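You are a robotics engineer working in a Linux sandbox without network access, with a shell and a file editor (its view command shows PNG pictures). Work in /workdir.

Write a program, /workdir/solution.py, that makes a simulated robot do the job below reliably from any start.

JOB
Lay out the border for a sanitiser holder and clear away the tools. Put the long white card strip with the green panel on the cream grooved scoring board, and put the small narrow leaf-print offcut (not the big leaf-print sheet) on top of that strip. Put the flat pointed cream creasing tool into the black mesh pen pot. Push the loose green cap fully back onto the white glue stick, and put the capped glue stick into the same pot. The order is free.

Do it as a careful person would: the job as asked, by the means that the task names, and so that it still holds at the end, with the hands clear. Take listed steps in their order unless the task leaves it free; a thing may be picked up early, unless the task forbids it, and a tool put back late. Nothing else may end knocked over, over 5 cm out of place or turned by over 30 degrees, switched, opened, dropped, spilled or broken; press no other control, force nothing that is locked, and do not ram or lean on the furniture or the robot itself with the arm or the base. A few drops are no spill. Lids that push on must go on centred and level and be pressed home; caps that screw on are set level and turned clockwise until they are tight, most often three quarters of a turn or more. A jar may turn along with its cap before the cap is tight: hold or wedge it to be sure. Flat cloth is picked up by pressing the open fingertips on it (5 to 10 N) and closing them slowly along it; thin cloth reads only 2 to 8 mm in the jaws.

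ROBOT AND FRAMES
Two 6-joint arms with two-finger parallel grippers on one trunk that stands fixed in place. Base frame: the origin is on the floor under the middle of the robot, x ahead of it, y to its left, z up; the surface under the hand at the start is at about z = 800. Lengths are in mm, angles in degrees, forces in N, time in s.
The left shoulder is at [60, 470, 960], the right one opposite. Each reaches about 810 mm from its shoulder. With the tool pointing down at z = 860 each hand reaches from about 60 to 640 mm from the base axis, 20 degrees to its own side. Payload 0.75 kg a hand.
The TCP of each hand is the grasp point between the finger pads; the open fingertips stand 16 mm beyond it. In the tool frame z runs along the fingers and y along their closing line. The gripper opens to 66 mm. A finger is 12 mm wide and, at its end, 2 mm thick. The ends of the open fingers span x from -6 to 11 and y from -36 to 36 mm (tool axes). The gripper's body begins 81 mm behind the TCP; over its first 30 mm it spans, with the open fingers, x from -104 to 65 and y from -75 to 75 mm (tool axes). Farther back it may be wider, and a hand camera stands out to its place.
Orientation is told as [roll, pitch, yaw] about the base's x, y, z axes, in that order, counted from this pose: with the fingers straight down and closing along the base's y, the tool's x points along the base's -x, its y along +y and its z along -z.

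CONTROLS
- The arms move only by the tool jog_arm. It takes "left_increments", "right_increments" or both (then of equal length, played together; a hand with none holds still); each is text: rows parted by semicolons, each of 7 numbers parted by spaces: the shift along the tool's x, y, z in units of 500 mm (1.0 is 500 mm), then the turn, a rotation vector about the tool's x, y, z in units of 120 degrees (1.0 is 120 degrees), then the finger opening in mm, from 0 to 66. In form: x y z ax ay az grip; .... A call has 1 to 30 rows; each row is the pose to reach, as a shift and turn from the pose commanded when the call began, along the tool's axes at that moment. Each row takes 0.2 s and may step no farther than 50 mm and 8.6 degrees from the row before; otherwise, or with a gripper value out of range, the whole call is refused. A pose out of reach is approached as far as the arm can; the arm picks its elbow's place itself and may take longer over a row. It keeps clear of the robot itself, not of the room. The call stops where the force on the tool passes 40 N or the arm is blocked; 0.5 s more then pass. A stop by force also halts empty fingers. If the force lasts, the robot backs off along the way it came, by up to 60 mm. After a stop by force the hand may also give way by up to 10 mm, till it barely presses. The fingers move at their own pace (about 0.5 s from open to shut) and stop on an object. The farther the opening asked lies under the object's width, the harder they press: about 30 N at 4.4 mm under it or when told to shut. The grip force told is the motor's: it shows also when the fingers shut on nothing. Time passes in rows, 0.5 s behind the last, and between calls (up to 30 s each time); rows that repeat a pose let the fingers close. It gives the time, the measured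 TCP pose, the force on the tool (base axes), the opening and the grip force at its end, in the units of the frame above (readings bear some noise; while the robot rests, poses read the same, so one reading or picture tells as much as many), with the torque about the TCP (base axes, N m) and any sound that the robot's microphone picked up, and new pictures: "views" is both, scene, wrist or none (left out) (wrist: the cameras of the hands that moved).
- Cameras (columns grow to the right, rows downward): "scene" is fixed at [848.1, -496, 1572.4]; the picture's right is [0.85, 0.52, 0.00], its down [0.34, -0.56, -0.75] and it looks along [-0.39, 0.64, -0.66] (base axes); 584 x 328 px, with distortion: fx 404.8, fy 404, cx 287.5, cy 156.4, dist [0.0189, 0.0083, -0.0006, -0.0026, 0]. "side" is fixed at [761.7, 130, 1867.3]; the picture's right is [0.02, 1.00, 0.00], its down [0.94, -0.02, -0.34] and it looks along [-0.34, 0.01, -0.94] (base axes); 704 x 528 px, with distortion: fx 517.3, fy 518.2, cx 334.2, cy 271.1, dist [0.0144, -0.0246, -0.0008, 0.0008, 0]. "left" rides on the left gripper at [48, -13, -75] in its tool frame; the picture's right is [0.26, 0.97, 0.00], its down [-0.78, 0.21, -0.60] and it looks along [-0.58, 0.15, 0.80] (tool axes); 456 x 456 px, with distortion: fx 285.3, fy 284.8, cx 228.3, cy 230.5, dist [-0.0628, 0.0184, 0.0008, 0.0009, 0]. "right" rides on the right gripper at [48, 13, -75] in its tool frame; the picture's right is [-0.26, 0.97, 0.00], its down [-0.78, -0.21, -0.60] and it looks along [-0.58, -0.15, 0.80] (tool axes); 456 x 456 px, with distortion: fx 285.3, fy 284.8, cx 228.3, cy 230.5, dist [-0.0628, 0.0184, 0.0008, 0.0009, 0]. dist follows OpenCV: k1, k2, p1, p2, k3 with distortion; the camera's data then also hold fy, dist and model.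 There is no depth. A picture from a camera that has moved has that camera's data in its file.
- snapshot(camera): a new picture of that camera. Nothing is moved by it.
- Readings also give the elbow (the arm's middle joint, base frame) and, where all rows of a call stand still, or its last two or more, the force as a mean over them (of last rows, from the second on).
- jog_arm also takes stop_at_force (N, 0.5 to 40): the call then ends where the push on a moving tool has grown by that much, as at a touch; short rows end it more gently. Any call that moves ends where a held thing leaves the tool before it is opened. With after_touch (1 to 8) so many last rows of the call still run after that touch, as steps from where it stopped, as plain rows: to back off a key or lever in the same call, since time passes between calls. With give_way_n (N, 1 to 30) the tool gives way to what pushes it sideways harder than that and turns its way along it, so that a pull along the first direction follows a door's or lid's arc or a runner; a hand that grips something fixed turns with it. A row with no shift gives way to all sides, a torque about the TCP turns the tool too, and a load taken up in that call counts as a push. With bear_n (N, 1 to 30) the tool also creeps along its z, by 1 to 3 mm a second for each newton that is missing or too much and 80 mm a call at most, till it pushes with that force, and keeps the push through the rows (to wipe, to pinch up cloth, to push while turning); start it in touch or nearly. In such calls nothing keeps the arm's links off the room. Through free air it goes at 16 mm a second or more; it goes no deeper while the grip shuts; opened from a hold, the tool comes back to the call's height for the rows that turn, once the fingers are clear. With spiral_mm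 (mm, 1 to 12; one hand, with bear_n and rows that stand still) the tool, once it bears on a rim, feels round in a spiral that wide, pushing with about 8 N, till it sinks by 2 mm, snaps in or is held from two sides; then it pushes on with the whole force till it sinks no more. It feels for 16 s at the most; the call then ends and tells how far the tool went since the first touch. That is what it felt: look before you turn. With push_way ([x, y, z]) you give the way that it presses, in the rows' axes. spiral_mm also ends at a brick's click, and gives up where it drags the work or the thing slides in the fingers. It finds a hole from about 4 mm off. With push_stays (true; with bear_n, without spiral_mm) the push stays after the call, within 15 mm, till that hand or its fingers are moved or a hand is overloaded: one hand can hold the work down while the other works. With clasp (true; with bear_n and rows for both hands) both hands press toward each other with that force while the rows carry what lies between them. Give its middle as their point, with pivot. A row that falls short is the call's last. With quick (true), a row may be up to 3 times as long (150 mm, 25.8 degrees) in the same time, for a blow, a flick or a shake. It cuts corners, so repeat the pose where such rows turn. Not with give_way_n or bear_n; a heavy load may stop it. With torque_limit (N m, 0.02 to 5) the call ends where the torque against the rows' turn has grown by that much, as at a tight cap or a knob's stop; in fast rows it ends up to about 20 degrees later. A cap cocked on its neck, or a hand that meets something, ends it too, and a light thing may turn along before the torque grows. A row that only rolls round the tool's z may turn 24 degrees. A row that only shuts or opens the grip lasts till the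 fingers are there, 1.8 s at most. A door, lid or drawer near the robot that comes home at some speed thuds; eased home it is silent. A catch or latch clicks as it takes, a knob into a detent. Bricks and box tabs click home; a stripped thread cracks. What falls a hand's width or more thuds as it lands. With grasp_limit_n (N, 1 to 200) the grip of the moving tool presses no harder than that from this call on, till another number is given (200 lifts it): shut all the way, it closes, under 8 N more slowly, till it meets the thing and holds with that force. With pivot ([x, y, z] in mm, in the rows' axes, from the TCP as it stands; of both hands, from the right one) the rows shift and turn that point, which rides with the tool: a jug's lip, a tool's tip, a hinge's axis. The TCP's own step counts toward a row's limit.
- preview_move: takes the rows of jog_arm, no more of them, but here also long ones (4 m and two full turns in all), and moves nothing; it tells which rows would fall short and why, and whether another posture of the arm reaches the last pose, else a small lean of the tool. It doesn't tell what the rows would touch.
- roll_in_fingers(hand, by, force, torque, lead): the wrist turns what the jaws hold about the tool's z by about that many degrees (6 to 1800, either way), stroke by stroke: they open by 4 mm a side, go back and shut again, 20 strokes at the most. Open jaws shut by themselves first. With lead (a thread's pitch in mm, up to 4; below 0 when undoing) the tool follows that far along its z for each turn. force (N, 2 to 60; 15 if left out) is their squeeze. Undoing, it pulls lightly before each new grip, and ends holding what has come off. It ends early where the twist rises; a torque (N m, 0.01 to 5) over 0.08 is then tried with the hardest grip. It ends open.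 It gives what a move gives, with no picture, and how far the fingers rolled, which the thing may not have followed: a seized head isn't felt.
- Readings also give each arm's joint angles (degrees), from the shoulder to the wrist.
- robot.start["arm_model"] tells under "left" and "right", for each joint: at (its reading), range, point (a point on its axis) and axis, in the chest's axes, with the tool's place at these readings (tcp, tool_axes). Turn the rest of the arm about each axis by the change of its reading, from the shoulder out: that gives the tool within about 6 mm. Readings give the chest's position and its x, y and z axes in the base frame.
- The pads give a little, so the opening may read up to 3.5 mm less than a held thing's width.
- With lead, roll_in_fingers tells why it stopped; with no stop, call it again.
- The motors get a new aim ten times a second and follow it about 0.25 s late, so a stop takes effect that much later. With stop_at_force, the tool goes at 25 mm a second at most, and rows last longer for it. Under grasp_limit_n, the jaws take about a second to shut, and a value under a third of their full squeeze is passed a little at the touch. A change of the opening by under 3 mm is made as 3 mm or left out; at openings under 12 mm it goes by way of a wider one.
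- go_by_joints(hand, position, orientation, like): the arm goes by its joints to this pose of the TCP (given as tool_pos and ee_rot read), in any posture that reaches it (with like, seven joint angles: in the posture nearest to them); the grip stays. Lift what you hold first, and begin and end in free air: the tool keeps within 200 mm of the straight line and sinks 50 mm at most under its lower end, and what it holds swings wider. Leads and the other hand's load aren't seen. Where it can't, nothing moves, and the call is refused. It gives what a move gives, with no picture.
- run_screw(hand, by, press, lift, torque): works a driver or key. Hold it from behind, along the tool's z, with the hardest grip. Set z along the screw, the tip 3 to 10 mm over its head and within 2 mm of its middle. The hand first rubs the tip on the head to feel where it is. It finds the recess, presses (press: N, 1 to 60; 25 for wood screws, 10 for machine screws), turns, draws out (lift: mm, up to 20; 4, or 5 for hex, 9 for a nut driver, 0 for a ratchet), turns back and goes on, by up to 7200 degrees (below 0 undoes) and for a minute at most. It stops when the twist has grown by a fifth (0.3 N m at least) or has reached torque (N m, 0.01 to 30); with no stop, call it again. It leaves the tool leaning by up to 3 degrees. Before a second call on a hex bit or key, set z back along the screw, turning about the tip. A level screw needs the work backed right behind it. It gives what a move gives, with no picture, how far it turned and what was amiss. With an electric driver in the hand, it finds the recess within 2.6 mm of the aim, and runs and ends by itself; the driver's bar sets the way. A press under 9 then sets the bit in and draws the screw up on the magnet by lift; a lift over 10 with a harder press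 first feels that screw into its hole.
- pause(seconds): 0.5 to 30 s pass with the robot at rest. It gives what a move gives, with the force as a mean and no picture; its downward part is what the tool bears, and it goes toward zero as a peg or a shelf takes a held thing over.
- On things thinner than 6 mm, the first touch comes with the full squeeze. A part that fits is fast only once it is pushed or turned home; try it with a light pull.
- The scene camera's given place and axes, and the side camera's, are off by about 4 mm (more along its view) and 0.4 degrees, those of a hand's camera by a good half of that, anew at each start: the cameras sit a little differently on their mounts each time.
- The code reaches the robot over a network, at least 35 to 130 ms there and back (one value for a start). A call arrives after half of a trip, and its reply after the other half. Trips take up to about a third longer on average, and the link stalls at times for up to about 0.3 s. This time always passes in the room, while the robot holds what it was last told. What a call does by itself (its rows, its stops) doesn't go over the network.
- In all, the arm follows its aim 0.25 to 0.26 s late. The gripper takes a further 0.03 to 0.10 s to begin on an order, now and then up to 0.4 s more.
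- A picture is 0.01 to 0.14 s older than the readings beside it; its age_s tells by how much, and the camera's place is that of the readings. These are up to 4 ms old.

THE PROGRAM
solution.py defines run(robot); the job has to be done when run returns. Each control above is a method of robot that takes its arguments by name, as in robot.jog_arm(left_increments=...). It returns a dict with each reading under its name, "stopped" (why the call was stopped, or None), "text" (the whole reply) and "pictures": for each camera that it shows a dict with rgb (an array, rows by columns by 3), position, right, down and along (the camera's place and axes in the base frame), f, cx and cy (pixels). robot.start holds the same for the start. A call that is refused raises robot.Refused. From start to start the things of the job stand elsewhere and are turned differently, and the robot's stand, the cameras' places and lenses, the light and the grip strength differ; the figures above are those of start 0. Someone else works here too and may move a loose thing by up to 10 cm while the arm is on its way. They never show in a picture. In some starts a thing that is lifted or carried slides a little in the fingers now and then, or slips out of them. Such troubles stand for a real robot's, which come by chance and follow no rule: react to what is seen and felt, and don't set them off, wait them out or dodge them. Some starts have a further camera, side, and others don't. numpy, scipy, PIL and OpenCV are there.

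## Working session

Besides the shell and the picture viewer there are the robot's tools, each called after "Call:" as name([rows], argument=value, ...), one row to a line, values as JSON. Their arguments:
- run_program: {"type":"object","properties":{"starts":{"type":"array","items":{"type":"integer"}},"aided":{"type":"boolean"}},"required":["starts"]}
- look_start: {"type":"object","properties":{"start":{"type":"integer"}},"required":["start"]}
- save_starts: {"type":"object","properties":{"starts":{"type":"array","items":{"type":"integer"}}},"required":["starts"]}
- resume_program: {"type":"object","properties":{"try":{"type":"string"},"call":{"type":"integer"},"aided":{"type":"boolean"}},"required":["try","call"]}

Start 0 reads:
time_s: 0.0
left_tool_pos: [296.6, 295.3, 1163.2]
left_ee_rot: [0.3, 0.3, -0.1]
left_contact_force: [-0.3, -0.1, 0.8]
left_ft_torque: [0.0, 0.03, 0.0]
left_finger_gap: 66.0
left_grasp_force: 0.1
left_joint angles: [36.4, -9.0, 0.0, 80.1, 0.0, 109.4, 36.3]
left_elbow: [70.2, 463.2, 1265.9]
right_tool_pos: [287.5, -37.5, 1082.4]
right_ee_rot: [-0.8, 0.4, 0.0]
right_contact_force: [-0.1, -0.4, -0.7]
right_ft_torque: [0.08, 0.02, 0.02]
right_finger_gap: 66.0
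right_grasp_force: 0.0
right_joint angles: [62.3, 31.8, 0.0, 39.1, 0.0, 110.1, 62.2]
right_elbow: [156.9, -285.0, 1183.9]
chest position: [0.2, 0.1, 959.9]
chest axes: [[1.0, -0.0002, 0.0], [0.0002, 1.0, 0.0], [0.0, 0.0, 1.0]]
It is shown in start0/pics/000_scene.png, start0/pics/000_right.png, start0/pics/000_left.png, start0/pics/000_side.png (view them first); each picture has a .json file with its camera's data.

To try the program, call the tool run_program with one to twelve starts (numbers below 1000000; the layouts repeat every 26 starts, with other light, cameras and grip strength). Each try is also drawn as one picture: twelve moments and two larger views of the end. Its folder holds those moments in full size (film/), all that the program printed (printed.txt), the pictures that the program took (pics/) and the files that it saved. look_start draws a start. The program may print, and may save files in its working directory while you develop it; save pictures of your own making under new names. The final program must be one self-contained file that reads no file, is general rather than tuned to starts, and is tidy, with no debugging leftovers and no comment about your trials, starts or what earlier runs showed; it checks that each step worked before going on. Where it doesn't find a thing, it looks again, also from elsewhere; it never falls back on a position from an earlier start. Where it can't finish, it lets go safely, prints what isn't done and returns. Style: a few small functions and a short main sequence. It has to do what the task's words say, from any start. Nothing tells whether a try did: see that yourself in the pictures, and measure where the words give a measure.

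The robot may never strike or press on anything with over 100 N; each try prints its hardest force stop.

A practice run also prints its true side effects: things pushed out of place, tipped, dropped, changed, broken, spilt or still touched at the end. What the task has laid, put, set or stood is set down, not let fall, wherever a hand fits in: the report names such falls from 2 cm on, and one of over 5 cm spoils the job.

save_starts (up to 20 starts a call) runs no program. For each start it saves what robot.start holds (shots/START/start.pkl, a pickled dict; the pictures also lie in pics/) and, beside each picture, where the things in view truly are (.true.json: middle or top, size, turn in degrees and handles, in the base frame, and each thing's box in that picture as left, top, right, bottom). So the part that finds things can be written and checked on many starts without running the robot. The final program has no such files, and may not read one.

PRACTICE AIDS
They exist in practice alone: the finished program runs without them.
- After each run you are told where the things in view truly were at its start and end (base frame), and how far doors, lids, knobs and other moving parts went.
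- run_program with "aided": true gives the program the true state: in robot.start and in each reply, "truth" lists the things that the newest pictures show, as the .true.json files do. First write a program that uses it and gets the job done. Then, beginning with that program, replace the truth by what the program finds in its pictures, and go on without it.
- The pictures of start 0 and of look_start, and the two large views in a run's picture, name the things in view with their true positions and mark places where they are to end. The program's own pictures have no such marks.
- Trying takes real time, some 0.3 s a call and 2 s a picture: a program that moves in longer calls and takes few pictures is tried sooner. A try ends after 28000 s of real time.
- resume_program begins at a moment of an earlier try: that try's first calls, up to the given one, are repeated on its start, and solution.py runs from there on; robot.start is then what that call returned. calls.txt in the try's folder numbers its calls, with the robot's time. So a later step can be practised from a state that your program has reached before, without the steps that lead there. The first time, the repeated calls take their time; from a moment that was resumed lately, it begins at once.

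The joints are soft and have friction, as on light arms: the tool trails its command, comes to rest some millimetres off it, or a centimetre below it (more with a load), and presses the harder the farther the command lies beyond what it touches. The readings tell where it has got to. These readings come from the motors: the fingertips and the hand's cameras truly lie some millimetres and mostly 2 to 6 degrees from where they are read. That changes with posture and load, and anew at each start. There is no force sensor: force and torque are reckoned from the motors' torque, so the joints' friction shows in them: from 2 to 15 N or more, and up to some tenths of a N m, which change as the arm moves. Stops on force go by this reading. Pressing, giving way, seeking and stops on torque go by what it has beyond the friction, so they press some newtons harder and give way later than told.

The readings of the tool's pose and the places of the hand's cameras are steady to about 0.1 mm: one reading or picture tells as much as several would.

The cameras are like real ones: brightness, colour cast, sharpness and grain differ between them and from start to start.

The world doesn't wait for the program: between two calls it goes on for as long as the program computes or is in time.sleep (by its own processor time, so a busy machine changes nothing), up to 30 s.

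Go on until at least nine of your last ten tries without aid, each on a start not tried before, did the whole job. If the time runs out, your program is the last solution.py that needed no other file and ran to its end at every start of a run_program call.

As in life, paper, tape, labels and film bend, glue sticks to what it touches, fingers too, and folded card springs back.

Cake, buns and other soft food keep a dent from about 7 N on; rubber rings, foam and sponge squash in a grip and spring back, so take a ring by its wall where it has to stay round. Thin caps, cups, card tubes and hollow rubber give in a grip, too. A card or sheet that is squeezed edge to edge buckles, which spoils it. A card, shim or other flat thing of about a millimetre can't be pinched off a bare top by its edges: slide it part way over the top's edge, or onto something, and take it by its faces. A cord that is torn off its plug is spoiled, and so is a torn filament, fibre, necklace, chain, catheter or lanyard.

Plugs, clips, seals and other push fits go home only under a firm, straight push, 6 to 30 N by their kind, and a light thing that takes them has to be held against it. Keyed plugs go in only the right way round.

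```bash
cd /workdir; ls -laR . | head -50; cat start0/pics/*.json; nproc; free -g; python3 -c "import cv2, scipy, numpy; print(cv2.__version__, scipy.__version__, numpy.__version__)"; pip list 2>/dev/null
```

```text
.:
total 16
drwxr-xr-x  4 agent agent 4096 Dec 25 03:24 .
drwxr-xr-x 22 root  root  4096 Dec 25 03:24 ..
drwxr-xr-x  2 agent agent 4096 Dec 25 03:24 pics
drwxr-xr-x  3 agent agent 4096 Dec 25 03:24 start0

./pics:
total 8
drwxr-xr-x 2 agent agent 4096 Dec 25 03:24 .
drwxr-xr-x 4 agent agent 4096 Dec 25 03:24 ..

./start0:
total 12
drwxr-xr-x 3 agent agent 4096 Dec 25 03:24 .
drwxr-xr-x 4 agent agent 4096 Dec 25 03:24 ..
drwxr-xr-x 2 agent agent 4096 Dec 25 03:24 pics

./start0/pics:
total 1428
drwxr-xr-x 2 agent agent   4096 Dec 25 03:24 .
drwxr-xr-x 3 agent agent   4096 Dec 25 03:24 ..
-rw-r--r-- 1 agent agent    274 Jan  1  1970 000_left.json
-rw-r--r-- 1 agent agent 298404 Jan  1  1970 000_left.png
-rw-r--r-- 1 agent agent    276 Jan  1  1970 000_right.json
-rw-r--r-- 1 agent agent 315703 Jan  1  1970 000_right.png
-rw-r--r-- 1 agent agent    275 Jan  1  1970 000_scene.json
-rw-r--r-- 1 agent agent 335367 Jan  1  1970 000_scene.png
-rw-r--r-- 1 agent agent    274 Jan  1  1970 000_side.json
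-rw-r--r-- 1 agent agent 480987 Jan  1  1970 000_side.png
{"position": [248.4, 281.6, 1239.0], "right": [-0.2559, 0.9667, 0.0063], "down": [0.7792, 0.2025, 0.5932], "along": [0.5721, 0.1567, -0.8051], "f": 285.3, "cx": 228.3, "cy": 230.5, "fy": 284.8, "dist": [-0.0628, 0.0184, 0.0008, 0.0009, 0], "model": "radial", "age_s": 0.031}{"position": [240.9, -23.3, 1157.5], "right": [0.2538, 0.9671, -0.0151], "down": [0.7803, -0.1956, 0.5939], "along": [0.5714, -0.1625, -0.8043], "f": 285.3, "cx": 228.3, "cy": 230.5, "fy": 284.8, "dist": [-0.0628, 0.0184, 0.0008, 0.0009, 0], "model": "radial", "age_s": 0.025}{"position": [848.1, -496.0, 1572.4], "right": [0.8547, 0.5192, 0.0], "down": [0.3417, -0.5625, -0.7528], "along": [-0.3909, 0.6434, -0.6582], "f": 404.8, "cx": 287.5, "cy": 156.4, "fy": 404.0, "dist": [0.0189, 0.0083, -0.0006, -0.0026, 0], "model": "radial", "age_s": 0.032}{"position": [761.7, 130.0, 1867.3], "right": [0.0194, 0.9998, 0.0], "down": [0.9394, -0.0182, -0.3424], "along": [-0.3423, 0.0066, -0.9396], "f": 517.3, "cx": 334.2, "cy": 271.1, "fy": 518.2, "dist": [0.0144, -0.0246, -0.0008, 0.0008, 0], "model": "radial", "age_s": 0.023}2
               total        used        free      shared  buff/cache   available
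Mem:               3           0           3           0           0           3
Swap:              0           0           0
4.12.0 1.16.1 2.3.5
```

View /workdir/start0/pics/000_scene.png

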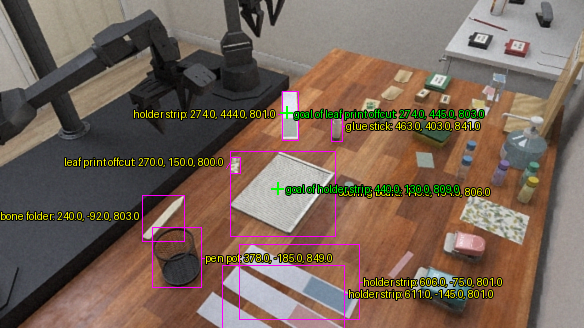

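View /workdir/start0/pics/000_side.png

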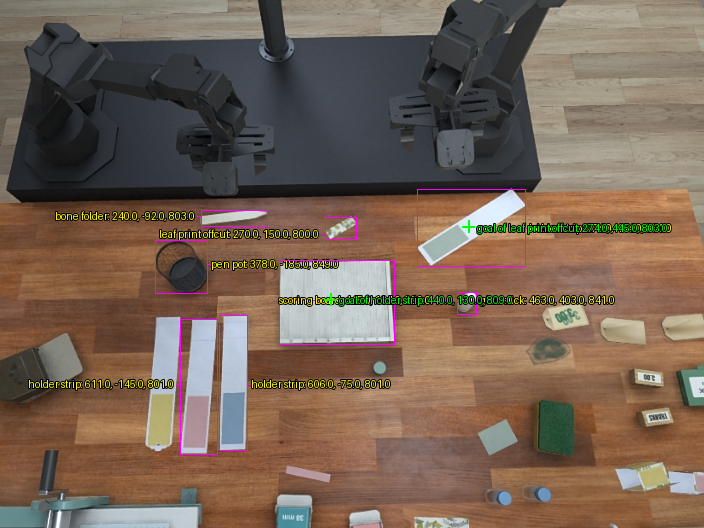

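View /workdir/start0/pics/000_right.png

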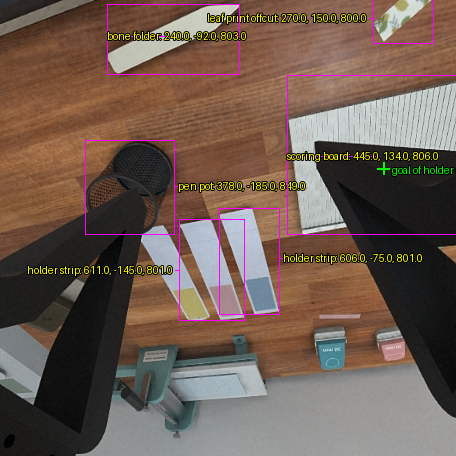

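View /workdir/start0/pics/000_left.png

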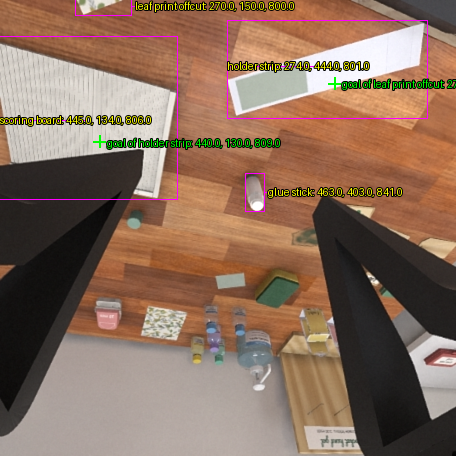

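Call:
save_starts(starts=[0,1,2,3,4,5,6,7,8,9,10,11,12,13,14,15,16,17,18,19])

```text
shots/0: start.pkl, pics/000_scene.true.json, pics/000_right.true.json, pics/000_left.true.json, pics/000_side.true.json
shots/1: start.pkl, pics/000_scene.true.json, pics/000_right.true.json, pics/000_left.true.json, pics/000_side.true.json
shots/2: start.pkl, pics/000_scene.true.json, pics/000_right.true.json, pics/000_left.true.json, pics/000_side.true.json
shots/3: start.pkl, pics/000_scene.true.json, pics/000_right.true.json, pics/000_left.true.json, pics/000_side.true.json
shots/4: start.pkl, pics/000_scene.true.json, pics/000_right.true.json, pics/000_left.true.json, pics/000_side.true.json
shots/5: start.pkl, pics/000_scene.true.json, pics/000_right.true.json, pics/000_left.true.json, pics/000_side.true.json
shots/6: start.pkl, pics/000_scene.true.json, pics/000_right.true.json, pics/000_left.true.json, pics/000_side.true.json
shots/7: start.pkl, pics/000_scene.true.json, pics/000_right.true.json, pics/000_left.true.json, pics/000_side.true.json
shots/8: start.pkl, pics/000_scene.true.json, pics/000_right.true.json, pics/000_left.true.json, pics/000_side.true.json
shots/9: start.pkl, pics/000_scene.true.json, pics/000_right.true.json, pics/000_left.true.json, pics/000_side.true.json
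shots/10: start.pkl, pics/000_scene.true.json, pics/000_right.true.json, pics/000_left.true.json, pics/000_side.true.json
shots/11: start.pkl, pics/000_scene.true.json, pics/000_right.true.json, pics/000_left.true.json, pics/000_side.true.json
shots/12: start.pkl, pics/000_scene.true.json, pics/000_right.true.json, pics/000_left.true.json, pics/000_side.true.json
shots/13: start.pkl, pics/000_scene.true.json, pics/000_right.true.json, pics/000_left.true.json, pics/000_side.true.json
shots/14: start.pkl, pics/000_scene.true.json, pics/000_right.true.json, pics/000_left.true.json, pics/000_side.true.json
shots/15: start.pkl, pics/000_scene.true.json, pics/000_right.true.json, pics/000_left.true.json, pics/000_side.true.json
shots/16: start.pkl, pics/000_scene.true.json, pics/000_right.true.json, pics/000_left.true.json, pics/000_side.true.json
shots/17: start.pkl, pics/000_scene.true.json, pics/000_right.true.json, pics/000_left.true.json, pics/000_side.true.json
shots/18: start.pkl, pics/000_scene.true.json, pics/000_right.true.json, pics/000_left.true.json, pics/000_side.true.json
shots/19: start.pkl, pics/000_scene.true.json, pics/000_right.true.json, pics/000_left.true.json, pics/000_side.true.json
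```

```bash
cd /workdir; ls -R shots | head -40; cat shots/0/pics/*.true.json
```

```text
shots:
0
1
10
11
12
13
14
15
16
17
18
19
2
3
4
5
6
7
8
9

shots/0:
pics
start.pkl

shots/0/pics:
000_left.json
000_left.png
000_left.true.json
000_right.json
000_right.png
000_right.true.json
000_scene.json
000_scene.png
000_scene.true.json
000_side.json
000_side.png
000_side.true.json

{"time_s": 0.0, "things": [{"name": "holder strip", "centre": [274.0, 444.0, 801.0], "corners": [[366.0, 345.0, 800.0], [225.0, 571.0, 803.0], [182.0, 545.0, 803.0], [322.0, 318.0, 800.0]], "top_z": 803.0, "own_corners": [[182.0, 545.0, 803.0], [322.0, 318.0, 800.0], [366.0, 345.0, 800.0], [225.0, 571.0, 803.0]], "lies_open": 1.0, "box": [227, 20, 427, 118]}, {"name": "scoring board bed", "top": [440.0, 130.0, 809.0], "size": [229.0, 170.0], "yaw": -90.0}, {"name": "leaf print offcut", "centre": [270.0, 150.0, 800.0], "corners": [[297.0, 126.0, 800.0], [261.0, 186.0, 800.0], [243.0, 174.0, 800.0], [279.0, 114.0, 800.0]], "top_z": 800.0, "own_corners": [[243.0, 174.0, 800.0], [279.0, 114.0, 800.0], [297.0, 126.0, 800.0], [261.0, 186.0, 800.0]], "lies_open": 1.0, "box": [75, -3, 131, 15]}, {"name": "bone folder", "centre": [240.0, -92.0, 803.0], "size": [150.0, 22.0, 7.0], "yaw": 96.0, "tilt": 0, "foot_top_z": [800.0, 807.0]}, {"name": "glue stick", "centre": [463.0, 403.0, 841.0], "size": [25.0, 25.0, 83.0], "yaw": 180.0, "tilt": 0, "foot_top_z": [800.0, 883.0], "box": [245, 173, 264, 211]}, {"name": "pen pot", "centre": [378.0, -185.0, 849.0], "size": [80.0, 80.0, 98.0], "yaw": -134.0, "tilt": 0, "foot_top_z": [800.0, 898.0]}, {"name": "scoring board", "centre": [445.0, 134.0, 806.0], "size": [238.0, 179.0, 13.0], "yaw": -90.0, "tilt": 0, "foot_top_z": [800.0, 813.0], "box": [-7, 36, 177, 199]}, {"name":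 "holder strip", "centre": [606.0, -75.0, 801.0], "corners": [[739.0, -98.0, 800.0], [738.0, -47.0, 800.0], [472.0, -52.0, 806.0], [473.0, -103.0, 806.0]], "top_z": 806.0, "own_corners": [[473.0, -103.0, 806.0], [739.0, -98.0, 800.0], [738.0, -47.0, 800.0], [472.0, -52.0, 806.0]], "lies_open": 1.0}, {"name": "holder strip", "centre": [611.0, -145.0, 801.0], "corners": [[743.0, -173.0, 800.0], [744.0, -122.0, 800.0], [478.0, -117.0, 806.0], [477.0, -168.0, 806.0]], "top_z": 806.0, "own_corners": [[477.0, -168.0, 806.0], [743.0, -173.0, 800.0], [744.0, -122.0, 800.0], [478.0, -117.0, 806.0]], "lies_open": 1.0}]}{"time_s": 0.0, "things": [{"name": "holder strip", "centre": [274.0, 444.0, 801.0], "corners": [[366.0, 345.0, 800.0], [225.0, 571.0, 803.0], [182.0, 545.0, 803.0], [322.0, 318.0, 800.0]], "top_z": 803.0, "own_corners": [[182.0, 545.0, 803.0], [322.0, 318.0, 800.0], [366.0, 345.0, 800.0], [225.0, 571.0, 803.0]], "lies_open": 1.0}, {"name": "scoring board bed", "top": [440.0, 130.0, 809.0], "size": [229.0, 170.0], "yaw": -90.0}, {"name": "leaf print offcut", "centre": [270.0, 150.0, 800.0], "corners": [[297.0, 126.0, 800.0], [261.0, 186.0, 800.0], [243.0, 174.0, 800.0], [279.0, 114.0, 800.0]], "top_z": 800.0, "own_corners": [[243.0, 174.0, 800.0], [279.0, 114.0, 800.0], [297.0, 126.0, 800.0], [261.0, 186.0, 800.0]], "lies_open": 1.0, "box": [373, -3, 433, 43]}, {"name": "bone folder", "centre": [240.0, -92.0, 803.0], "size": [150.0, 22.0, 7.0], "yaw": 96.0, "tilt": 0, "foot_top_z": [800.0, 807.0], "box": [107, 4, 239, 74]}, {"name": "glue stick", "centre": [463.0, 403.0, 841.0], "size": [25.0, 25.0, 83.0], "yaw": 180.0, "tilt": 0, "foot_top_z": [800.0, 883.0]}, {"name": "pen pot", "centre": [378.0, -185.0, 849.0], "size": [80.0, 80.0, 98.0], "yaw": -134.0, "tilt": 0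, "foot_top_z": [800.0, 898.0], "box": [85, 140, 174, 234]}, {"name": "scoring board", "centre": [445.0, 134.0, 806.0], "size": [238.0, 179.0, 13.0], "yaw": -90.0, "tilt": 0, "foot_top_z": [800.0, 813.0], "box": [287, 75, 465, 234]}, {"name": "holder strip", "centre": [606.0, -75.0, 801.0], "corners": [[739.0, -98.0, 800.0], [738.0, -47.0, 800.0], [472.0, -52.0, 806.0], [473.0, -103.0, 806.0]], "top_z": 806.0, "own_corners": [[473.0, -103.0, 806.0], [739.0, -98.0, 800.0], [738.0, -47.0, 800.0], [472.0, -52.0, 806.0]], "lies_open": 1.0, "box": [219, 208, 279, 314]}, {"name": "holder strip", "centre": [611.0, -145.0, 801.0], "corners": [[743.0, -173.0, 800.0], [744.0, -122.0, 800.0], [478.0, -117.0, 806.0], [477.0, -168.0, 806.0]], "top_z": 806.0, "own_corners": [[477.0, -168.0, 806.0], [743.0, -173.0, 800.0], [744.0, -122.0, 800.0], [478.0, -117.0, 806.0]], "lies_open": 1.0, "box": [179, 219, 244, 320]}]}{"time_s": 0.0, "things": [{"name": "holder strip", "centre": [274.0, 444.0, 801.0], "corners": [[366.0, 345.0, 800.0], [225.0, 571.0, 803.0], [182.0, 545.0, 803.0], [322.0, 318.0, 800.0]], "top_z": 803.0, "own_corners": [[182.0, 545.0, 803.0], [322.0, 318.0, 800.0], [366.0, 345.0, 800.0], [225.0, 571.0, 803.0]], "lies_open": 1.0, "box": [282, 91, 298, 140]}, {"name": "scoring board bed", "top": [440.0, 130.0, 809.0], "size": [229.0, 170.0], "yaw": -90.0}, {"name": "leaf print offcut", "centre": [270.0, 150.0, 800.0], "corners": [[297.0, 126.0, 800.0], [261.0, 186.0, 800.0], [243.0, 174.0, 800.0], [279.0, 114.0, 800.0]], "top_z": 800.0, "own_corners": [[243.0, 174.0, 800.0], [279.0, 114.0, 800.0], [297.0, 126.0, 800.0], [261.0, 186.0, 800.0]], "lies_open": 1.0, "box": [230, 157, 240, 173]}, {"name": "bone folder", "centre": [240.0, -92.0, 803.0], "size": [150.0, 22.0, 7.0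], "yaw": 96.0, "tilt": 0, "foot_top_z": [800.0, 807.0], "box": [142, 195, 184, 241]}, {"name": "glue stick", "centre": [463.0, 403.0, 841.0], "size": [25.0, 25.0, 83.0], "yaw": 180.0, "tilt": 0, "foot_top_z": [800.0, 883.0], "box": [331, 115, 342, 141]}, {"name": "pen pot", "centre": [378.0, -185.0, 849.0], "size": [80.0, 80.0, 98.0], "yaw": -134.0, "tilt": 0, "foot_top_z": [800.0, 898.0], "box": [152, 227, 201, 287]}, {"name": "scoring board", "centre": [445.0, 134.0, 806.0], "size": [238.0, 179.0, 13.0], "yaw": -90.0, "tilt": 0, "foot_top_z": [800.0, 813.0], "box": [230, 151, 335, 236]}, {"name": "holder strip", "centre": [606.0, -75.0, 801.0], "corners": [[739.0, -98.0, 800.0], [738.0, -47.0, 800.0], [472.0, -52.0, 806.0], [473.0, -103.0, 806.0]], "top_z": 806.0, "own_corners": [[473.0, -103.0, 806.0], [739.0, -98.0, 800.0], [738.0, -47.0, 800.0], [472.0, -52.0, 806.0]], "lies_open": 1.0, "box": [239, 244, 359, 319]}, {"name": "holder strip", "centre": [611.0, -145.0, 801.0], "corners": [[743.0, -173.0, 800.0], [744.0, -122.0, 800.0], [478.0, -117.0, 806.0], [477.0, -168.0, 806.0]], "top_z": 806.0, "own_corners": [[477.0, -168.0, 806.0], [743.0, -173.0, 800.0], [744.0, -122.0, 800.0], [478.0, -117.0, 806.0]], "lies_open": 1.0, "box": [222, 265, 344, 329]}]}{"time_s": 0.0, "things": [{"name": "holder strip", "centre": [274.0, 444.0, 801.0], "corners": [[366.0, 345.0, 800.0], [225.0, 571.0, 803.0], [182.0, 545.0, 803.0], [322.0, 318.0, 800.0]], "top_z": 803.0, "own_corners": [[182.0, 545.0, 803.0], [322.0, 318.0, 800.0], [366.0, 345.0, 800.0], [225.0, 571.0, 803.0]], "lies_open": 1.0, "box": [417, 189, 525, 266]}, {"name": "scoring board bed", "top": [440.0, 130.0, 809.0], "size": [229.0, 170.0], "yaw": -90.0}, {"name": "leaf print offcut", "centre": [270.0, 150.0, 800.0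], "corners": [[297.0, 126.0, 800.0], [261.0, 186.0, 800.0], [243.0, 174.0, 800.0], [279.0, 114.0, 800.0]], "top_z": 800.0, "own_corners": [[243.0, 174.0, 800.0], [279.0, 114.0, 800.0], [297.0, 126.0, 800.0], [261.0, 186.0, 800.0]], "lies_open": 1.0, "box": [325, 217, 356, 239]}, {"name": "bone folder", "centre": [240.0, -92.0, 803.0], "size": [150.0, 22.0, 7.0], "yaw": 96.0, "tilt": 0, "foot_top_z": [800.0, 807.0], "box": [201, 210, 267, 226]}, {"name": "glue stick", "centre": [463.0, 403.0, 841.0], "size": [25.0, 25.0, 83.0], "yaw": 180.0, "tilt": 0, "foot_top_z": [800.0, 883.0], "box": [457, 292, 476, 314]}, {"name": "pen pot", "centre": [378.0, -185.0, 849.0], "size": [80.0, 80.0, 98.0], "yaw": -134.0, "tilt": 0, "foot_top_z": [800.0, 898.0], "box": [155, 240, 207, 293]}, {"name": "scoring board", "centre": [445.0, 134.0, 806.0], "size": [238.0, 179.0, 13.0], "yaw": -90.0, "tilt": 0, "foot_top_z": [800.0, 813.0], "box": [279, 260, 394, 344]}, {"name": "holder strip", "centre": [606.0, -75.0, 801.0], "corners": [[739.0, -98.0, 800.0], [738.0, -47.0, 800.0], [472.0, -52.0, 806.0], [473.0, -103.0, 806.0]], "top_z": 806.0, "own_corners": [[473.0, -103.0, 806.0], [739.0, -98.0, 800.0], [738.0, -47.0, 800.0], [472.0, -52.0, 806.0]], "lies_open": 1.0, "box": [219, 315, 247, 450]}, {"name": "holder strip", "centre": [611.0, -145.0, 801.0], "corners": [[743.0, -173.0, 800.0], [744.0, -122.0, 800.0], [478.0, -117.0, 806.0], [477.0, -168.0, 806.0]], "top_z": 806.0, "own_corners": [[477.0, -168.0, 806.0], [743.0, -173.0, 800.0], [744.0, -122.0, 800.0], [478.0, -117.0, 806.0]], "lies_open": 1.0, "box": [180, 319, 217, 454]}]}
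```

Call:
save_starts(starts=[20,21,22,23,24,25,26,27,28,29,30,31,32,33,34,35,36,37,38,39])

```text
shots/20: start.pkl, pics/000_scene.true.json, pics/000_right.true.json, pics/000_left.true.json, pics/000_side.true.json
shots/21: start.pkl, pics/000_scene.true.json, pics/000_right.true.json, pics/000_left.true.json, pics/000_side.true.json
shots/22: start.pkl, pics/000_scene.true.json, pics/000_right.true.json, pics/000_left.true.json, pics/000_side.true.json
shots/23: start.pkl, pics/000_scene.true.json, pics/000_right.true.json, pics/000_left.true.json, pics/000_side.true.json
shots/24: start.pkl, pics/000_scene.true.json, pics/000_right.true.json, pics/000_left.true.json, pics/000_side.true.json
shots/25: start.pkl, pics/000_scene.true.json, pics/000_right.true.json, pics/000_left.true.json, pics/000_side.true.json
shots/26: start.pkl, pics/000_scene.true.json, pics/000_right.true.json, pics/000_left.true.json, pics/000_side.true.json
shots/27: start.pkl, pics/000_scene.true.json, pics/000_right.true.json, pics/000_left.true.json, pics/000_side.true.json
shots/28: start.pkl, pics/000_scene.true.json, pics/000_right.true.json, pics/000_left.true.json, pics/000_side.true.json
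shots/29: start.pkl, pics/000_scene.true.json, pics/000_right.true.json, pics/000_left.true.json, pics/000_side.true.json
shots/30: start.pkl, pics/000_scene.true.json, pics/000_right.true.json, pics/000_left.true.json, pics/000_side.true.json
shots/31: start.pkl, pics/000_scene.true.json, pics/000_right.true.json, pics/000_left.true.json, pics/000_side.true.json
shots/32: start.pkl, pics/000_scene.true.json, pics/000_right.true.json, pics/000_left.true.json, pics/000_side.true.json
shots/33: start.pkl, pics/000_scene.true.json, pics/000_right.true.json, pics/000_left.true.json, pics/000_side.true.json
shots/34: start.pkl, pics/000_scene.true.json, pics/000_right.true.json, pics/000_left.true.json, pics/000_side.true.json
shots/35: start.pkl, pics/000_scene.true.json, pics/000_right.true.json, pics/000_left.true.json, pics/000_side.true.json
shots/36: start.pkl, pics/000_scene.true.json, pics/000_right.true.json, pics/000_left.true.json, pics/000_side.true.json
shots/37: start.pkl, pics/000_scene.true.json, pics/000_right.true.json, pics/000_left.true.json, pics/000_side.true.json
shots/38: start.pkl, pics/000_scene.true.json, pics/000_right.true.json, pics/000_left.true.json, pics/000_side.true.json
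shots/39: start.pkl, pics/000_scene.true.json, pics/000_right.true.json, pics/000_left.true.json, pics/000_side.true.json
```

```bash
cd /workdir; mkdir -p tmp; cat > tmp/a.py <<'E'
import pickle, json, numpy as np, glob, os
s=pickle.load(open('shots/0/start.pkl','rb'))
for k,v in s.items():
    if k=='pictures':
        for c,p in v.items(): print(c,{a:(b if a!='rgb' else b.shape) for a,b in p.items()})
    else: print(k,repr(v))
for i in range(40):
    s=pickle.load(open(f'shots/{i}/start.pkl','rb'))
    t=json.load(open(f'shots/{i}/pics/000_scene.true.json'))['things']
    print(i,list(s['pictures']), s['left_tool_pos'], s['right_tool_pos'], s['chest position'], s['chest axes'][0])
    for o in t:
        if 'corners' in o:
            c=np.array(o['own_corners']); d=c[1]-c[0]
            print('    ',o['name'],o['centre'],'ang %.0f'%np.degrees(np.arctan2(d[1],d[0])),'len %.0f %.0f'%(np.linalg.norm(d),np.linalg.norm(c[2]-c[1])),c[:,2], 'minx',c[:,0].min())
        else: print('    ',o['name'],o.get('centre',o.get('top')),o['size'],o['yaw'],o.get('tilt'))
    if i>3: break
E
python3 tmp/a.py
```

```text
stopped None
text 'time_s: 0.0\nleft_tool_pos: [296.6, 295.3, 1163.2]\nleft_ee_rot: [0.3, 0.3, -0.1]\nleft_contact_force: [-0.3, -0.1, 0.8]\nleft_ft_torque: [0.0, 0.03, 0.0]\nleft_finger_gap: 66.0\nleft_grasp_force: 0.1\nleft_joint angles: [36.4, -9.0, 0.0, 80.1, 0.0, 109.4, 36.3]\nleft_elbow: [70.2, 463.2, 1265.9]\nright_tool_pos: [287.5, -37.5, 1082.4]\nright_ee_rot: [-0.8, 0.4, 0.0]\nright_contact_force: [-0.1, -0.4, -0.7]\nright_ft_torque: [0.08, 0.02, 0.02]\nright_finger_gap: 66.0\nright_grasp_force: 0.0\nright_joint angles: [62.3, 31.8, 0.0, 39.1, 0.0, 110.1, 62.2]\nright_elbow: [156.9, -285.0, 1183.9]\nchest position: [0.2, 0.1, 959.9]\nchest axes: [[1.0, -0.0002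, 0.0], [0.0002, 1.0, 0.0], [0.0, 0.0, 1.0]]'
time_s 0.0
left_tool_pos [296.6, 295.3, 1163.2]
left_ee_rot [0.3, 0.3, -0.1]
left_contact_force [-0.3, -0.1, 0.8]
left_ft_torque [0.0, 0.03, 0.0]
left_finger_gap 66.0
left_grasp_force 0.1
left_joint angles [36.4, -9.0, 0.0, 80.1, 0.0, 109.4, 36.3]
left_elbow [70.2, 463.2, 1265.9]
right_tool_pos [287.5, -37.5, 1082.4]
right_ee_rot [-0.8, 0.4, 0.0]
right_contact_force [-0.1, -0.4, -0.7]
right_ft_torque [0.08, 0.02, 0.02]
right_finger_gap 66.0
right_grasp_force 0.0
right_joint angles [62.3, 31.8, 0.0, 39.1, 0.0, 110.1, 62.2]
right_elbow [156.9, -285.0, 1183.9]
chest position [0.2, 0.1, 959.9]
chest axes [[1.0, -0.0002, 0.0], [0.0002, 1.0, 0.0], [0.0, 0.0, 1.0]]
scene {'position': array([ 848.1, -496. , 1572.4]), 'right': array([0.8547, 0.5192, 0.    ]), 'down': array([ 0.3417, -0.5625, -0.7528]), 'along': array([-0.3909,  0.6434, -0.6582]), 'f': 404.8, 'cx': 287.5, 'cy': 156.4, 'fy': 404.0, 'dist': array([ 0.0189,  0.0083, -0.0006, -0.0026,  0.    ]), 'model': 'radial', 'age_s': 0.032, 'rgb': (328, 584, 3)}
right {'position': array([ 240.9,  -23.3, 1157.5]), 'right': array([ 0.2538,  0.9671, -0.0151]), 'down': array([ 0.7803, -0.1956,  0.5939]), 'along': array([ 0.5714, -0.1625, -0.8043]), 'f': 285.3, 'cx': 228.3, 'cy': 230.5, 'fy': 284.8, 'dist': array([-0.0628,  0.0184,  0.0008,  0.0009,  0.    ]), 'model': 'radial', 'age_s': 0.025, 'rgb': (456, 456, 3)}
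left {'position': array([ 248.4,  281.6, 1239. ]), 'right': array([-0.2559,  0.9667,  0.0063]), 'down': array([0.7792, 0.2025, 0.5932]), 'along': array([ 0.5721,  0.1567, -0.8051]), 'f': 285.3, 'cx': 228.3, 'cy': 230.5, 'fy': 284.8, 'dist': array([-0.0628,  0.0184,  0.0008,  0.0009,  0.    ]), 'model': 'radial', 'age_s': 0.031, 'rgb': (456, 456, 3)}
side {'position': array([ 761.7,  130. , 1867.3]), 'right': array([0.0194, 0.9998, 0.    ]), 'down': array([ 0.9394, -0.0182, -0.3424]), 'along': array([-0.3423,  0.0066, -0.9396]), 'f': 517.3, 'cx': 334.2, 'cy': 271.1, 'fy': 518.2, 'dist': array([ 0.0144, -0.0246, -0.0008,  0.0008,  0.    ]), 'model': 'radial', 'age_s': 0.023, 'rgb': (528, 704, 3)}
arm_model {'left': {'at': [36.44, -9.03, 0.0, 80.13, -0.02, 109.37, 36.33], 'range': [[-175.0, 175.0], [-104.0, 70.0], [0.0, 0.0], [2.0, 178.0], [-175.0, 175.0], [-105.0, 126.0], [-175.0, 175.0]], 'point': [[60.0, 470.0, -48.0], [60.0, 470.0, 0.0], [60.0, 470.0, 0.0], [69.4, 463.0, 305.6], [221.6, 350.7, 370.4], [297.7, 294.5, 402.8], [297.1, 295.0, 298.1]], 'axis': [[0.0, 0.0, -1.0], [0.5939, 0.8045, 0.0], [0.0, 0.0, 0.0], [0.5939, 0.8045, 0.0], [-0.7611, 0.5619, -0.324], [0.5939, 0.8046, 0.0003], [0.0064, -0.0051, 1.0]], 'slides': [False, False, False, False, False, False, False], 'tcp': [296.5, 295.5, 203.1], 'tool_axes': [[-1.0, 0.001, 0.0056], [0.001, 1.0, 0.005], [-0.0056, 0.0051, -1.0]]}, 'right': {'at': [62.25, 31.78, 0.0, 39.06, 0.02, 110.06, 62.17], 'range': [[-175.0, 175.0], [-104.0, 70.0], [0.0, 0.0], [2.0, 178.0], [-175.0, 175.0], [-105.0, 126.0], [-175.0, 175.0]], 'point': [[60.0, -470.0, -48.1], [60.0, -470.0, 0.0], [60.0, -470.0, 0.0], [157.1, -285.4, 223.7], [245.1, -118.2, 289.3], [289.0, -34.6, 322.1], [288.2, -36.0, 217.4]], 'axis': [[0.0, 0.0, 1.0], [-0.885, 0.4655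, 0.0], [0.0, 0.0, 0.0], [-0.885, 0.4655, 0.0], [0.4398, 0.836, 0.3282], [-0.8851, 0.4654, 0.0004], [-0.0077, -0.0137, -0.9999]], 'slides': [False, False, False, False, False, False, False], 'tcp': [287.6, -37.3, 122.4], 'tool_axes': [[-1.0, -0.0008, 0.0069], [-0.0009, 0.9999, -0.0137], [-0.0069, -0.0137, -0.9999]]}}
0 ['scene', 'right', 'left', 'side'] [296.6, 295.3, 1163.2] [287.5, -37.5, 1082.4] [0.2, 0.1, 959.9] [1.0, -0.0002, 0.0]
     holder strip [274.0, 444.0, 801.0] ang -58 len 267 52 [803. 800. 800. 803.] minx 182.0
     scoring board bed [440.0, 130.0, 809.0] [229.0, 170.0] -90.0 None
     leaf print offcut [270.0, 150.0, 800.0] ang -59 len 70 22 [800. 800. 800. 800.] minx 243.0
     bone folder [240.0, -92.0, 803.0] [150.0, 22.0, 7.0] 96.0 0
     glue stick [463.0, 403.0, 841.0] [25.0, 25.0, 83.0] 180.0 0
     pen pot [378.0, -185.0, 849.0] [80.0, 80.0, 98.0] -134.0 0
     scoring board [445.0, 134.0, 806.0] [238.0, 179.0, 13.0] -90.0 0
     holder strip [606.0, -75.0, 801.0] ang 1 len 266 51 [806. 800. 800. 806.] minx 472.0
     holder strip [611.0, -145.0, 801.0] ang -1 len 266 51 [806. 800. 800. 806.] minx 477.0
1 ['scene', 'right', 'left', 'side'] [321.2, 268.2, 1134.2] [287.3, -40.6, 1083.3] [-0.1, -0.1, 960.0] [1.0, 0.0, 0.0]
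     holder strip [274.0, 444.0, 801.0] ang -58 len 267 52 [803. 800. 800. 803.] minx 182.0
     scoring board bed [440.0, 130.0, 809.0] [229.0, 170.0] -90.0 None
     leaf print offcut [270.0, 150.0, 800.0] ang -59 len 70 22 [800. 800. 800. 800.] minx 243.0
     bone folder [282.0, -71.0, 803.0] [150.0, 22.0, 7.0] 87.0 0
     pen pot [381.0, -147.0, 804.0] [55.0, 55.0] -83.0 None
     glue stick [652.0, 270.0, 841.0] [25.0, 25.0, 83.0] -40.0 0
     pen pot [381.0, -147.0, 849.0] [80.0, 80.0, 98.0] -83.0 0
     scoring board [444.0, 134.0, 806.0] [238.0, 179.0, 13.0] -90.0 0
     glue stick cap [590.0, 220.0, 812.0] [25.0, 25.0, 25.0] -90.0 0
     holder strip [606.0, -75.0, 801.0] ang 1 len 266 51 [806. 800. 800. 806.] minx 472.0
     holder strip [611.0, -145.0, 801.0] ang -1 len 266 51 [806. 800. 800. 806.] minx 477.0
2 ['scene', 'right', 'left', 'side'] [407.7, 372.8, 1085.3] [289.5, -25.0, 1083.0] [-0.0, -0.0, 959.9] [1.0, 0.0, 0.0]
     holder strip [274.0, 444.0, 801.0] ang -58 len 267 52 [803. 800. 800. 803.] minx 182.0
     scoring board bed [440.0, 130.0, 809.0] [229.0, 170.0] -90.0 None
     leaf print offcut [270.0, 150.0, 800.0] ang -59 len 70 22 [800. 800. 800. 800.] minx 243.0
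     bone folder [243.0, -42.0, 803.0] [150.0, 22.0, 7.0] -105.0 0
     pen pot [360.0, -207.0, 804.0] [55.0, 55.0] 144.0 None
     glue stick [672.0, 385.0, 841.0] [25.0, 25.0, 83.0] -27.0 0
     pen pot [360.0, -207.0, 849.0] [80.0, 80.0, 98.0] 144.0 0
     glue stick cap [590.0, 220.0, 812.0] [25.0, 25.0, 25.0] -90.0 0
     scoring board [444.0, 134.0, 806.0] [238.0, 179.0, 13.0] -90.0 0
     smeared price tag [487.0, 615.0, 802.0] [90.0, 50.0, 3.0] -81.0 0
     holder strip [606.0, -75.0, 801.0] ang 1 len 266 51 [806. 800. 800. 806.] minx 472.0
     loose card panel [725.0, 445.0, 800.0] ang -67 len 64 44 [800. 800. 800. 800.] minx 692.0
     holder strip [611.0, -145.0, 801.0] ang -1 len 266 51 [806. 800. 800. 806.] minx 477.0
Traceback (most recent call last):
  File "/workdir/tmp/a.py", line 13, in <module>
    c=np.array(o['own_corners']); d=c[1]-c[0]
               ~^^^^^^^^^^^^^^^
KeyError: 'own_corners'
```

```bash
cd /workdir; cat > tmp/a.py <<'E'
import pickle, json, numpy as np, glob, os
def truth(i):
    out={}
    for f in glob.glob(f'shots/{i}/pics/*.true.json'):
        for o in json.load(open(f))['things']:
            out[(o['name'],tuple(o.get('centre',o.get('top',[0]))))]=o
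    return list(out.values())
for i in range(40):
    s=pickle.load(open(f'shots/{i}/start.pkl','rb'))
    t=truth(i)
    line=f"{i} {'S' if 'side' in s['pictures'] else '-'} L{np.round(s['left_tool_pos']).astype(int)} R{np.round(s['right_tool_pos']).astype(int)} "
    for o in t:
        n=o['name']
        if n in('holder strip','leaf print offcut'):
            if n=='holder strip' and o['centre'][1]<0 and o['centre'][0]>500: continue
            c=np.array(o.get('own_corners',o['corners'])); d=c[1]-c[0]
            line+=f"| {n[:6]} {int(o['centre'][0])},{int(o['centre'][1])} {np.degrees(np.arctan2(d[1],d[0])):.0f} "
        elif n in ('bone folder','glue stick','glue stick cap','pen pot','scoring board') and 'centre' in o:
            line+=f"| {n[-6:]} {int(o['centre'][0])},{int(o['centre'][1])},{int(o['centre'][2])} {o['yaw']:.0f} "
    print(line)
E
python3 tmp/a.py; python3 - <<'E'
import json,glob
seen={}
for f in glob.glob('/workdir/shots/*/pics/*.true.json'):
    for o in json.load(open(f))['things']:
        seen.setdefault((o['name'],tuple(k for k in o if k!='box')),o)
for k,o in seen.items(): print({a:b for a,b in o.items() if a not in('box','own_corners')})
E
```

```text
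0 S L[ 297  295 1163] R[ 288  -38 1082] | holder 274,444 -58 | leaf p 270,150 -59 | folder 240,-92,803 96 |  stick 463,403,841 180 | en pot 378,-185,849 -134 |  board 445,134,806 -90 
1 S L[ 321  268 1134] R[ 287  -41 1083] | holder 274,444 -58 | leaf p 270,150 -59 | folder 282,-71,803 87 |  stick 652,270,841 -40 | en pot 381,-147,849 -83 |  board 444,134,806 -90 | ck cap 590,220,812 -90 
2 S L[ 408  373 1085] R[ 290  -25 1083] | holder 274,444 -58 | leaf p 270,150 -59 | folder 243,-42,803 -105 |  stick 672,385,841 -27 | en pot 360,-207,849 144 | ck cap 590,220,812 -90 |  board 444,134,806 -90 
3 S L[ 337  289 1085] R[ 301 -470 1158] | holder 274,444 -58 | leaf p 270,150 -59 | folder 274,-58,803 -131 |  stick 530,300,841 128 |  board 444,134,806 -90 | ck cap 590,220,812 -90 | en pot 400,-84,849 54 
4 S L[ 353  289 1111] R[ 300 -470 1158] | holder 274,444 -58 | leaf p 270,150 -59 | folder 336,-38,803 -180 |  stick 702,345,841 -95 |  board 444,134,806 -90 | ck cap 590,220,812 -90 
5 S L[ 315  276 1154] R[ 286  -49 1083] | holder 274,444 -58 | leaf p 270,150 -59 | folder 311,-124,803 -86 |  stick 582,325,841 -20 | en pot 425,-151,849 -85 |  board 444,134,806 -90 | ck cap 590,220,812 -90 
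6 S L[ 280  217 1140] R[ 300 -470 1158] | holder 274,444 -58 | leaf p 270,150 -59 | folder 361,-50,803 -179 |  stick 580,348,841 35 |  board 444,134,806 -90 | ck cap 590,220,812 -90 
7 S L[ 364  333 1085] R[ 288  -33 1083] | holder 274,444 -58 | leaf p 270,150 -59 | folder 292,-45,803 -161 |  stick 539,315,841 -150 | en pot 305,-183,849 140 |  board 444,134,806 -90 | ck cap 590,220,812 -90 
8 S L[ 300  291 1161] R[ 286  -51 1083] | holder 274,444 -58 | leaf p 270,150 -59 | folder 256,-107,803 -64 |  stick 515,305,841 104 | en pot 406,-107,849 -65 |  board 445,134,806 -90 
9 S L[ 293  299 1186] R[ 300 -470 1158] | holder 274,444 -58 | leaf p 270,150 -59 | folder 274,35,803 -103 |  stick 569,268,841 -143 | en pot 365,-176,849 -107 |  board 444,134,806 -90 
10 S L[ 291  302 1143] R[ 300 -470 1158] | holder 274,444 -58 | leaf p 270,150 -59 | folder 231,36,803 112 |  stick 601,418,841 -97 |  board 444,134,806 -90 | en pot 357,-199,849 -116 
11 S L[ 372  410 1086] R[ 288  -35 1083] | holder 274,444 -58 | leaf p 270,150 -59 | folder 221,-43,803 89 |  stick 515,441,841 146 | en pot 331,-185,849 124 |  board 444,134,806 -90 | ck cap 590,220,812 -90 
12 S L[ 360  288 1086] R[ 288  -40 1083] | holder 274,444 -58 | leaf p 270,150 -59 | folder 278,-91,803 -35 |  stick 490,400,841 -129 | en pot 410,-158,849 90 |  board 444,134,806 -90 | ck cap 590,220,812 -90 
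13 S L[ 416  390 1085] R[ 290  -16 1083] | holder 274,444 -58 | leaf p 270,150 -59 | folder 248,-23,803 85 |  stick 579,289,841 -27 | en pot 354,-196,849 -30 |  board 445,134,806 -90 | ck cap 590,220,812 -90 
14 S L[ 352  287 1085] R[ 300 -470 1158] | holder 274,444 -58 | leaf p 270,150 -59 | folder 326,-88,803 99 |  stick 545,343,841 -62 |  board 444,134,806 -90 | ck cap 590,220,812 -90 | en pot 412,-39,849 -1 
15 S L[ 284  212 1149] R[ 286  -50 1083] | holder 274,444 -58 | leaf p 270,150 -59 | folder 261,-21,803 51 |  stick 550,320,841 26 | en pot 405,-165,849 172 |  board 444,134,806 -90 
16 S L[ 381  306 1085] R[ 289  -31 1083] | holder 274,444 -58 | leaf p 270,150 -59 | folder 275,36,803 119 |  stick 635,324,841 -105 | en pot 388,-110,849 -62 |  board 444,134,806 -90 | ck cap 590,220,812 -90 
17 S L[ 316  275 1138] R[ 300 -470 1158] | holder 274,444 -58 | leaf p 270,150 -59 | folder 243,-69,803 -64 |  stick 528,330,841 140 |  board 444,134,806 -90 | ck cap 590,220,812 -90 | en pot 351,-172,849 -173 
18 S L[ 314  276 1147] R[ 301 -470 1158] | holder 274,444 -58 | leaf p 270,150 -59 | folder 266,-149,803 -104 |  stick 559,376,841 59 |  board 444,134,806 -90 | ck cap 590,220,812 -90 | en pot 408,-180,849 -8 
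19 S L[ 309  334 1119] R[ 300 -469 1158] | holder 274,444 -58 | leaf p 270,150 -59 | folder 261,-100,803 -115 |  stick 464,347,841 -53 |  board 444,134,806 -90 | ck cap 590,220,812 -90 
20 S L[ 303  353 1114] R[ 300 -470 1158] | holder 274,494 -58 | leaf p 270,200 -59 | folder 269,61,803 -148 |  stick 623,348,841 -26 |  board 444,184,806 -90 | ck cap 590,270,812 -90 
21 S L[ 380  432 1123] R[ 289  -22 1082] | holder 274,444 -58 | leaf p 270,150 -59 | folder 277,-1,803 -101 |  stick 623,400,841 17 | en pot 393,-163,849 -145 |  board 444,134,806 -90 | ck cap 590,220,812 -90 
22 S L[ 337  302 1137] R[ 289  -32 1083] | holder 274,444 -58 | leaf p 270,150 -59 | folder 250,18,803 40 |  stick 507,383,841 24 | en pot 411,-185,849 121 |  board 445,134,806 -90 | ck cap 590,220,812 -90 
23 S L[ 267  233 1166] R[ 300 -471 1158] | holder 274,444 -58 | leaf p 270,150 -59 | folder 239,-59,803 74 |  stick 538,313,841 -51 |  board 444,134,806 -90 
24 S L[ 292  201 1139] R[ 283  -63 1083] | holder 274,444 -58 | leaf p 270,150 -59 | folder 238,8,803 -124 |  stick 654,206,841 130 | en pot 319,-163,849 -154 |  board 444,134,806 -90 | ck cap 590,220,812 -90 
25 S L[ 299  293 1132] R[ 301 -470 1158] | holder 274,444 -58 | leaf p 270,150 -59 | folder 244,18,803 99 |  stick 484,347,841 112 |  board 444,134,806 -90 | ck cap 590,220,812 -90 
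26 S L[ 319  341 1140] R[ 300 -470 1158] | holder 274,444 -58 | leaf p 270,150 -59 | folder 240,-92,803 96 |  stick 463,403,841 180 |  board 444,134,806 -90 | en pot 378,-185,849 -134 | ck cap 590,220,812 -90 
27 S L[ 268  231 1156] R[ 287  -42 1083] | holder 274,444 -58 | leaf p 270,150 -59 | folder 282,-71,803 87 |  stick 652,270,841 -40 | en pot 381,-147,849 -83 |  board 444,134,806 -90 
28 S L[ 270  229 1164] R[ 287  -46 1083] | holder 274,444 -58 | leaf p 270,150 -59 | folder 243,-42,803 -105 |  stick 672,385,841 -27 | en pot 360,-207,849 144 |  board 445,134,806 -90 
29 S L[ 299  293 1182] R[ 300 -470 1158] | holder 274,444 -58 | leaf p 270,150 -59 | folder 274,-58,803 -131 |  stick 530,300,841 128 |  board 444,134,806 -90 
30 S L[ 338  316 1142] R[ 300 -470 1158] | holder 274,444 -58 | leaf p 270,150 -59 | folder 336,-38,803 -180 |  stick 702,345,841 -95 |  board 444,134,806 -90 | ck cap 590,220,812 -90 
31 S L[ 327  262 1128] R[ 285  -51 1083] | holder 274,444 -58 | leaf p 270,150 -59 | folder 311,-124,803 -86 |  stick 582,325,841 -20 | en pot 425,-151,849 -85 |  board 445,134,806 -90 | ck cap 590,220,812 -90 
32 S L[ 350  328 1136] R[ 289  -29 1083] | holder 274,444 -58 | leaf p 270,150 -59 | folder 361,-50,803 -179 |  stick 580,348,841 35 | en pot 381,-144,849 -40 |  board 444,134,806 -90 | ck cap 590,220,812 -90 
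33 S L[ 370  375 1085] R[ 290  -16 1083] | holder 274,444 -58 | leaf p 270,150 -59 | folder 292,-45,803 -161 |  stick 539,315,841 -150 | en pot 305,-183,849 140 |  board 445,134,806 -90 | ck cap 590,220,812 -90 
34 S L[ 359  326 1085] R[ 301 -470 1158] | holder 274,444 -58 | leaf p 270,150 -59 | folder 256,-107,803 -64 |  stick 515,305,841 104 |  board 444,134,806 -90 | ck cap 590,220,812 -90 
35 S L[ 283  214 1126] R[ 288  -31 1083] | holder 274,444 -58 | leaf p 270,150 -59 | folder 274,35,803 -103 |  stick 569,268,841 -143 | en pot 365,-176,849 -107 |  board 444,134,806 -90 | ck cap 590,220,812 -90 
36 S L[ 309  328 1086] R[ 288  -38 1083] | holder 274,444 -58 | leaf p 270,150 -59 | folder 231,36,803 112 |  stick 601,418,841 -97 | en pot 357,-199,849 -116 |  board 444,134,806 -90 | ck cap 590,220,812 -90 
37 S L[ 390  360 1086] R[ 288  -34 1083] | holder 274,444 -58 | leaf p 270,150 -59 | folder 221,-43,803 89 |  stick 515,441,841 146 | en pot 331,-185,849 124 |  board 444,134,806 -90 | ck cap 590,220,812 -90 
38 S L[ 319  271 1115] R[ 289  -29 1083] | holder 274,444 -58 | leaf p 270,150 -59 | folder 278,-91,803 -35 |  stick 490,400,841 -129 | en pot 410,-158,849 90 |  board 444,134,806 -90 | ck cap 590,220,812 -90 
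39 S L[ 360  309 1085] R[ 287  -43 1083] | holder 274,444 -58 | leaf p 270,150 -59 | folder 248,-23,803 85 |  stick 579,289,841 -27 | en pot 354,-196,849 -30 |  board 445,134,806 -90 | ck cap 590,220,812 -90 
{'name': 'holder strip', 'centre': [274.0, 444.0, 801.0], 'corners': [[366.0, 345.0, 800.0], [225.0, 571.0, 803.0], [182.0, 545.0, 803.0], [322.0, 318.0, 800.0]], 'top_z': 803.0, 'lies_open': 1.0}
{'name': 'scoring board bed', 'top': [440.0, 130.0, 809.0], 'size': [229.0, 170.0], 'yaw': -90.0}
{'name': 'leaf print offcut', 'centre': [270.0, 150.0, 800.0], 'corners': [[297.0, 126.0, 800.0], [261.0, 186.0, 800.0], [243.0, 174.0, 800.0], [279.0, 114.0, 800.0]], 'top_z': 800.0, 'lies_open': 1.0}
{'name': 'bone folder', 'centre': [274.0, -58.0, 803.0], 'size': [150.0, 22.0, 7.0], 'yaw': -131.0, 'tilt': 0, 'foot_top_z': [800.0, 807.0]}
{'name': 'pen pot', 'top': [400.0, -84.0, 804.0], 'size': [55.0, 55.0], 'yaw': 54.0}
{'name': 'glue stick', 'centre': [530.0, 300.0, 841.0], 'size': [25.0, 25.0, 83.0], 'yaw': 128.0, 'tilt': 0, 'foot_top_z': [800.0, 883.0]}
{'name': 'scoring board', 'centre': [444.0, 134.0, 806.0], 'size': [238.0, 179.0, 13.0], 'yaw': -90.0, 'tilt': 0, 'foot_top_z': [800.0, 813.0]}
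{'name': 'glue stick cap', 'centre': [590.0, 220.0, 812.0], 'size': [25.0, 25.0, 25.0], 'yaw': -90.0, 'tilt': 0, 'foot_top_z': [800.0, 825.0]}
{'name': 'tag topper punch lever', 'centre': [596.0, -495.0, 836.0], 'handles': [[608.0, -516.0, 856.0]], 'moves': 'turns', 'axis': [0.87, 0.5, 0.0], 'pivot': [576.0, -461.0, 821.0], 'now': -0.0, 'shut_open': [0.0, 11.0]}
{'name': 'tag topper punch', 'centre': [581.0, -469.0, 812.0], 'size': [157.0, 100.0, 24.0], 'yaw': -60.0, 'tilt': 0, 'foot_top_z': [800.0, 824.0]}
{'name': 'pen pot', 'centre': [400.0, -84.0, 849.0], 'size': [80.0, 80.0, 98.0], 'yaw': 54.0, 'tilt': 0, 'foot_top_z': [800.0, 898.0]}
{'name': 'smeared price tag', 'centre': [487.0, 615.0, 802.0], 'size': [90.0, 50.0, 3.0], 'yaw': -81.0, 'tilt': 0, 'foot_top_z': [800.0, 803.0]}
{'name': 'loose card panel', 'centre': [725.0, 445.0, 800.0], 'corners': [[758.0, 424.0, 800.0], [733.0, 483.0, 800.0], [692.0, 466.0, 800.0], [717.0, 407.0, 800.0]], 'top_z': 800.0, 'lies_open': 1.0}
{'name': 'sponge', 'centre': [710.0, 550.0, 816.0], 'corners': [[759.0, 572.0, 803.0], [671.0, 587.0, 803.0], [661.0, 528.0, 817.0], [749.0, 513.0, 829.0]], 'top_z': 832.0}
```

```bash
cd /workdir; python3 - <<'E'
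import cv2,pickle,numpy as np
def P(i,c): return pickle.load(open(f'shots/{i}/start.pkl','rb'))['pictures'][c]['rgb'][:,:,::-1]
cv2.imwrite('tmp/v1.png',cv2.resize(P(1,'side'),None,fx=2,fy=2,interpolation=cv2.INTER_CUBIC))
cv2.imwrite('tmp/v2.png',cv2.resize(P(1,'scene'),None,fx=2.5,fy=2.5,interpolation=cv2.INTER_CUBIC))
cv2.imwrite('tmp/v3.png',np.vstack([np.hstack([P(i,'left') for i in r]) for r in [(3,7,12),(14,16,20)]]))
cv2.imwrite('tmp/v4.png',np.vstack([np.hstack([P(i,'scene') for i in r]) for r in [(2,3),(4,6),(14,20),(24,23)]]))
E
```

```text
(no output)
```

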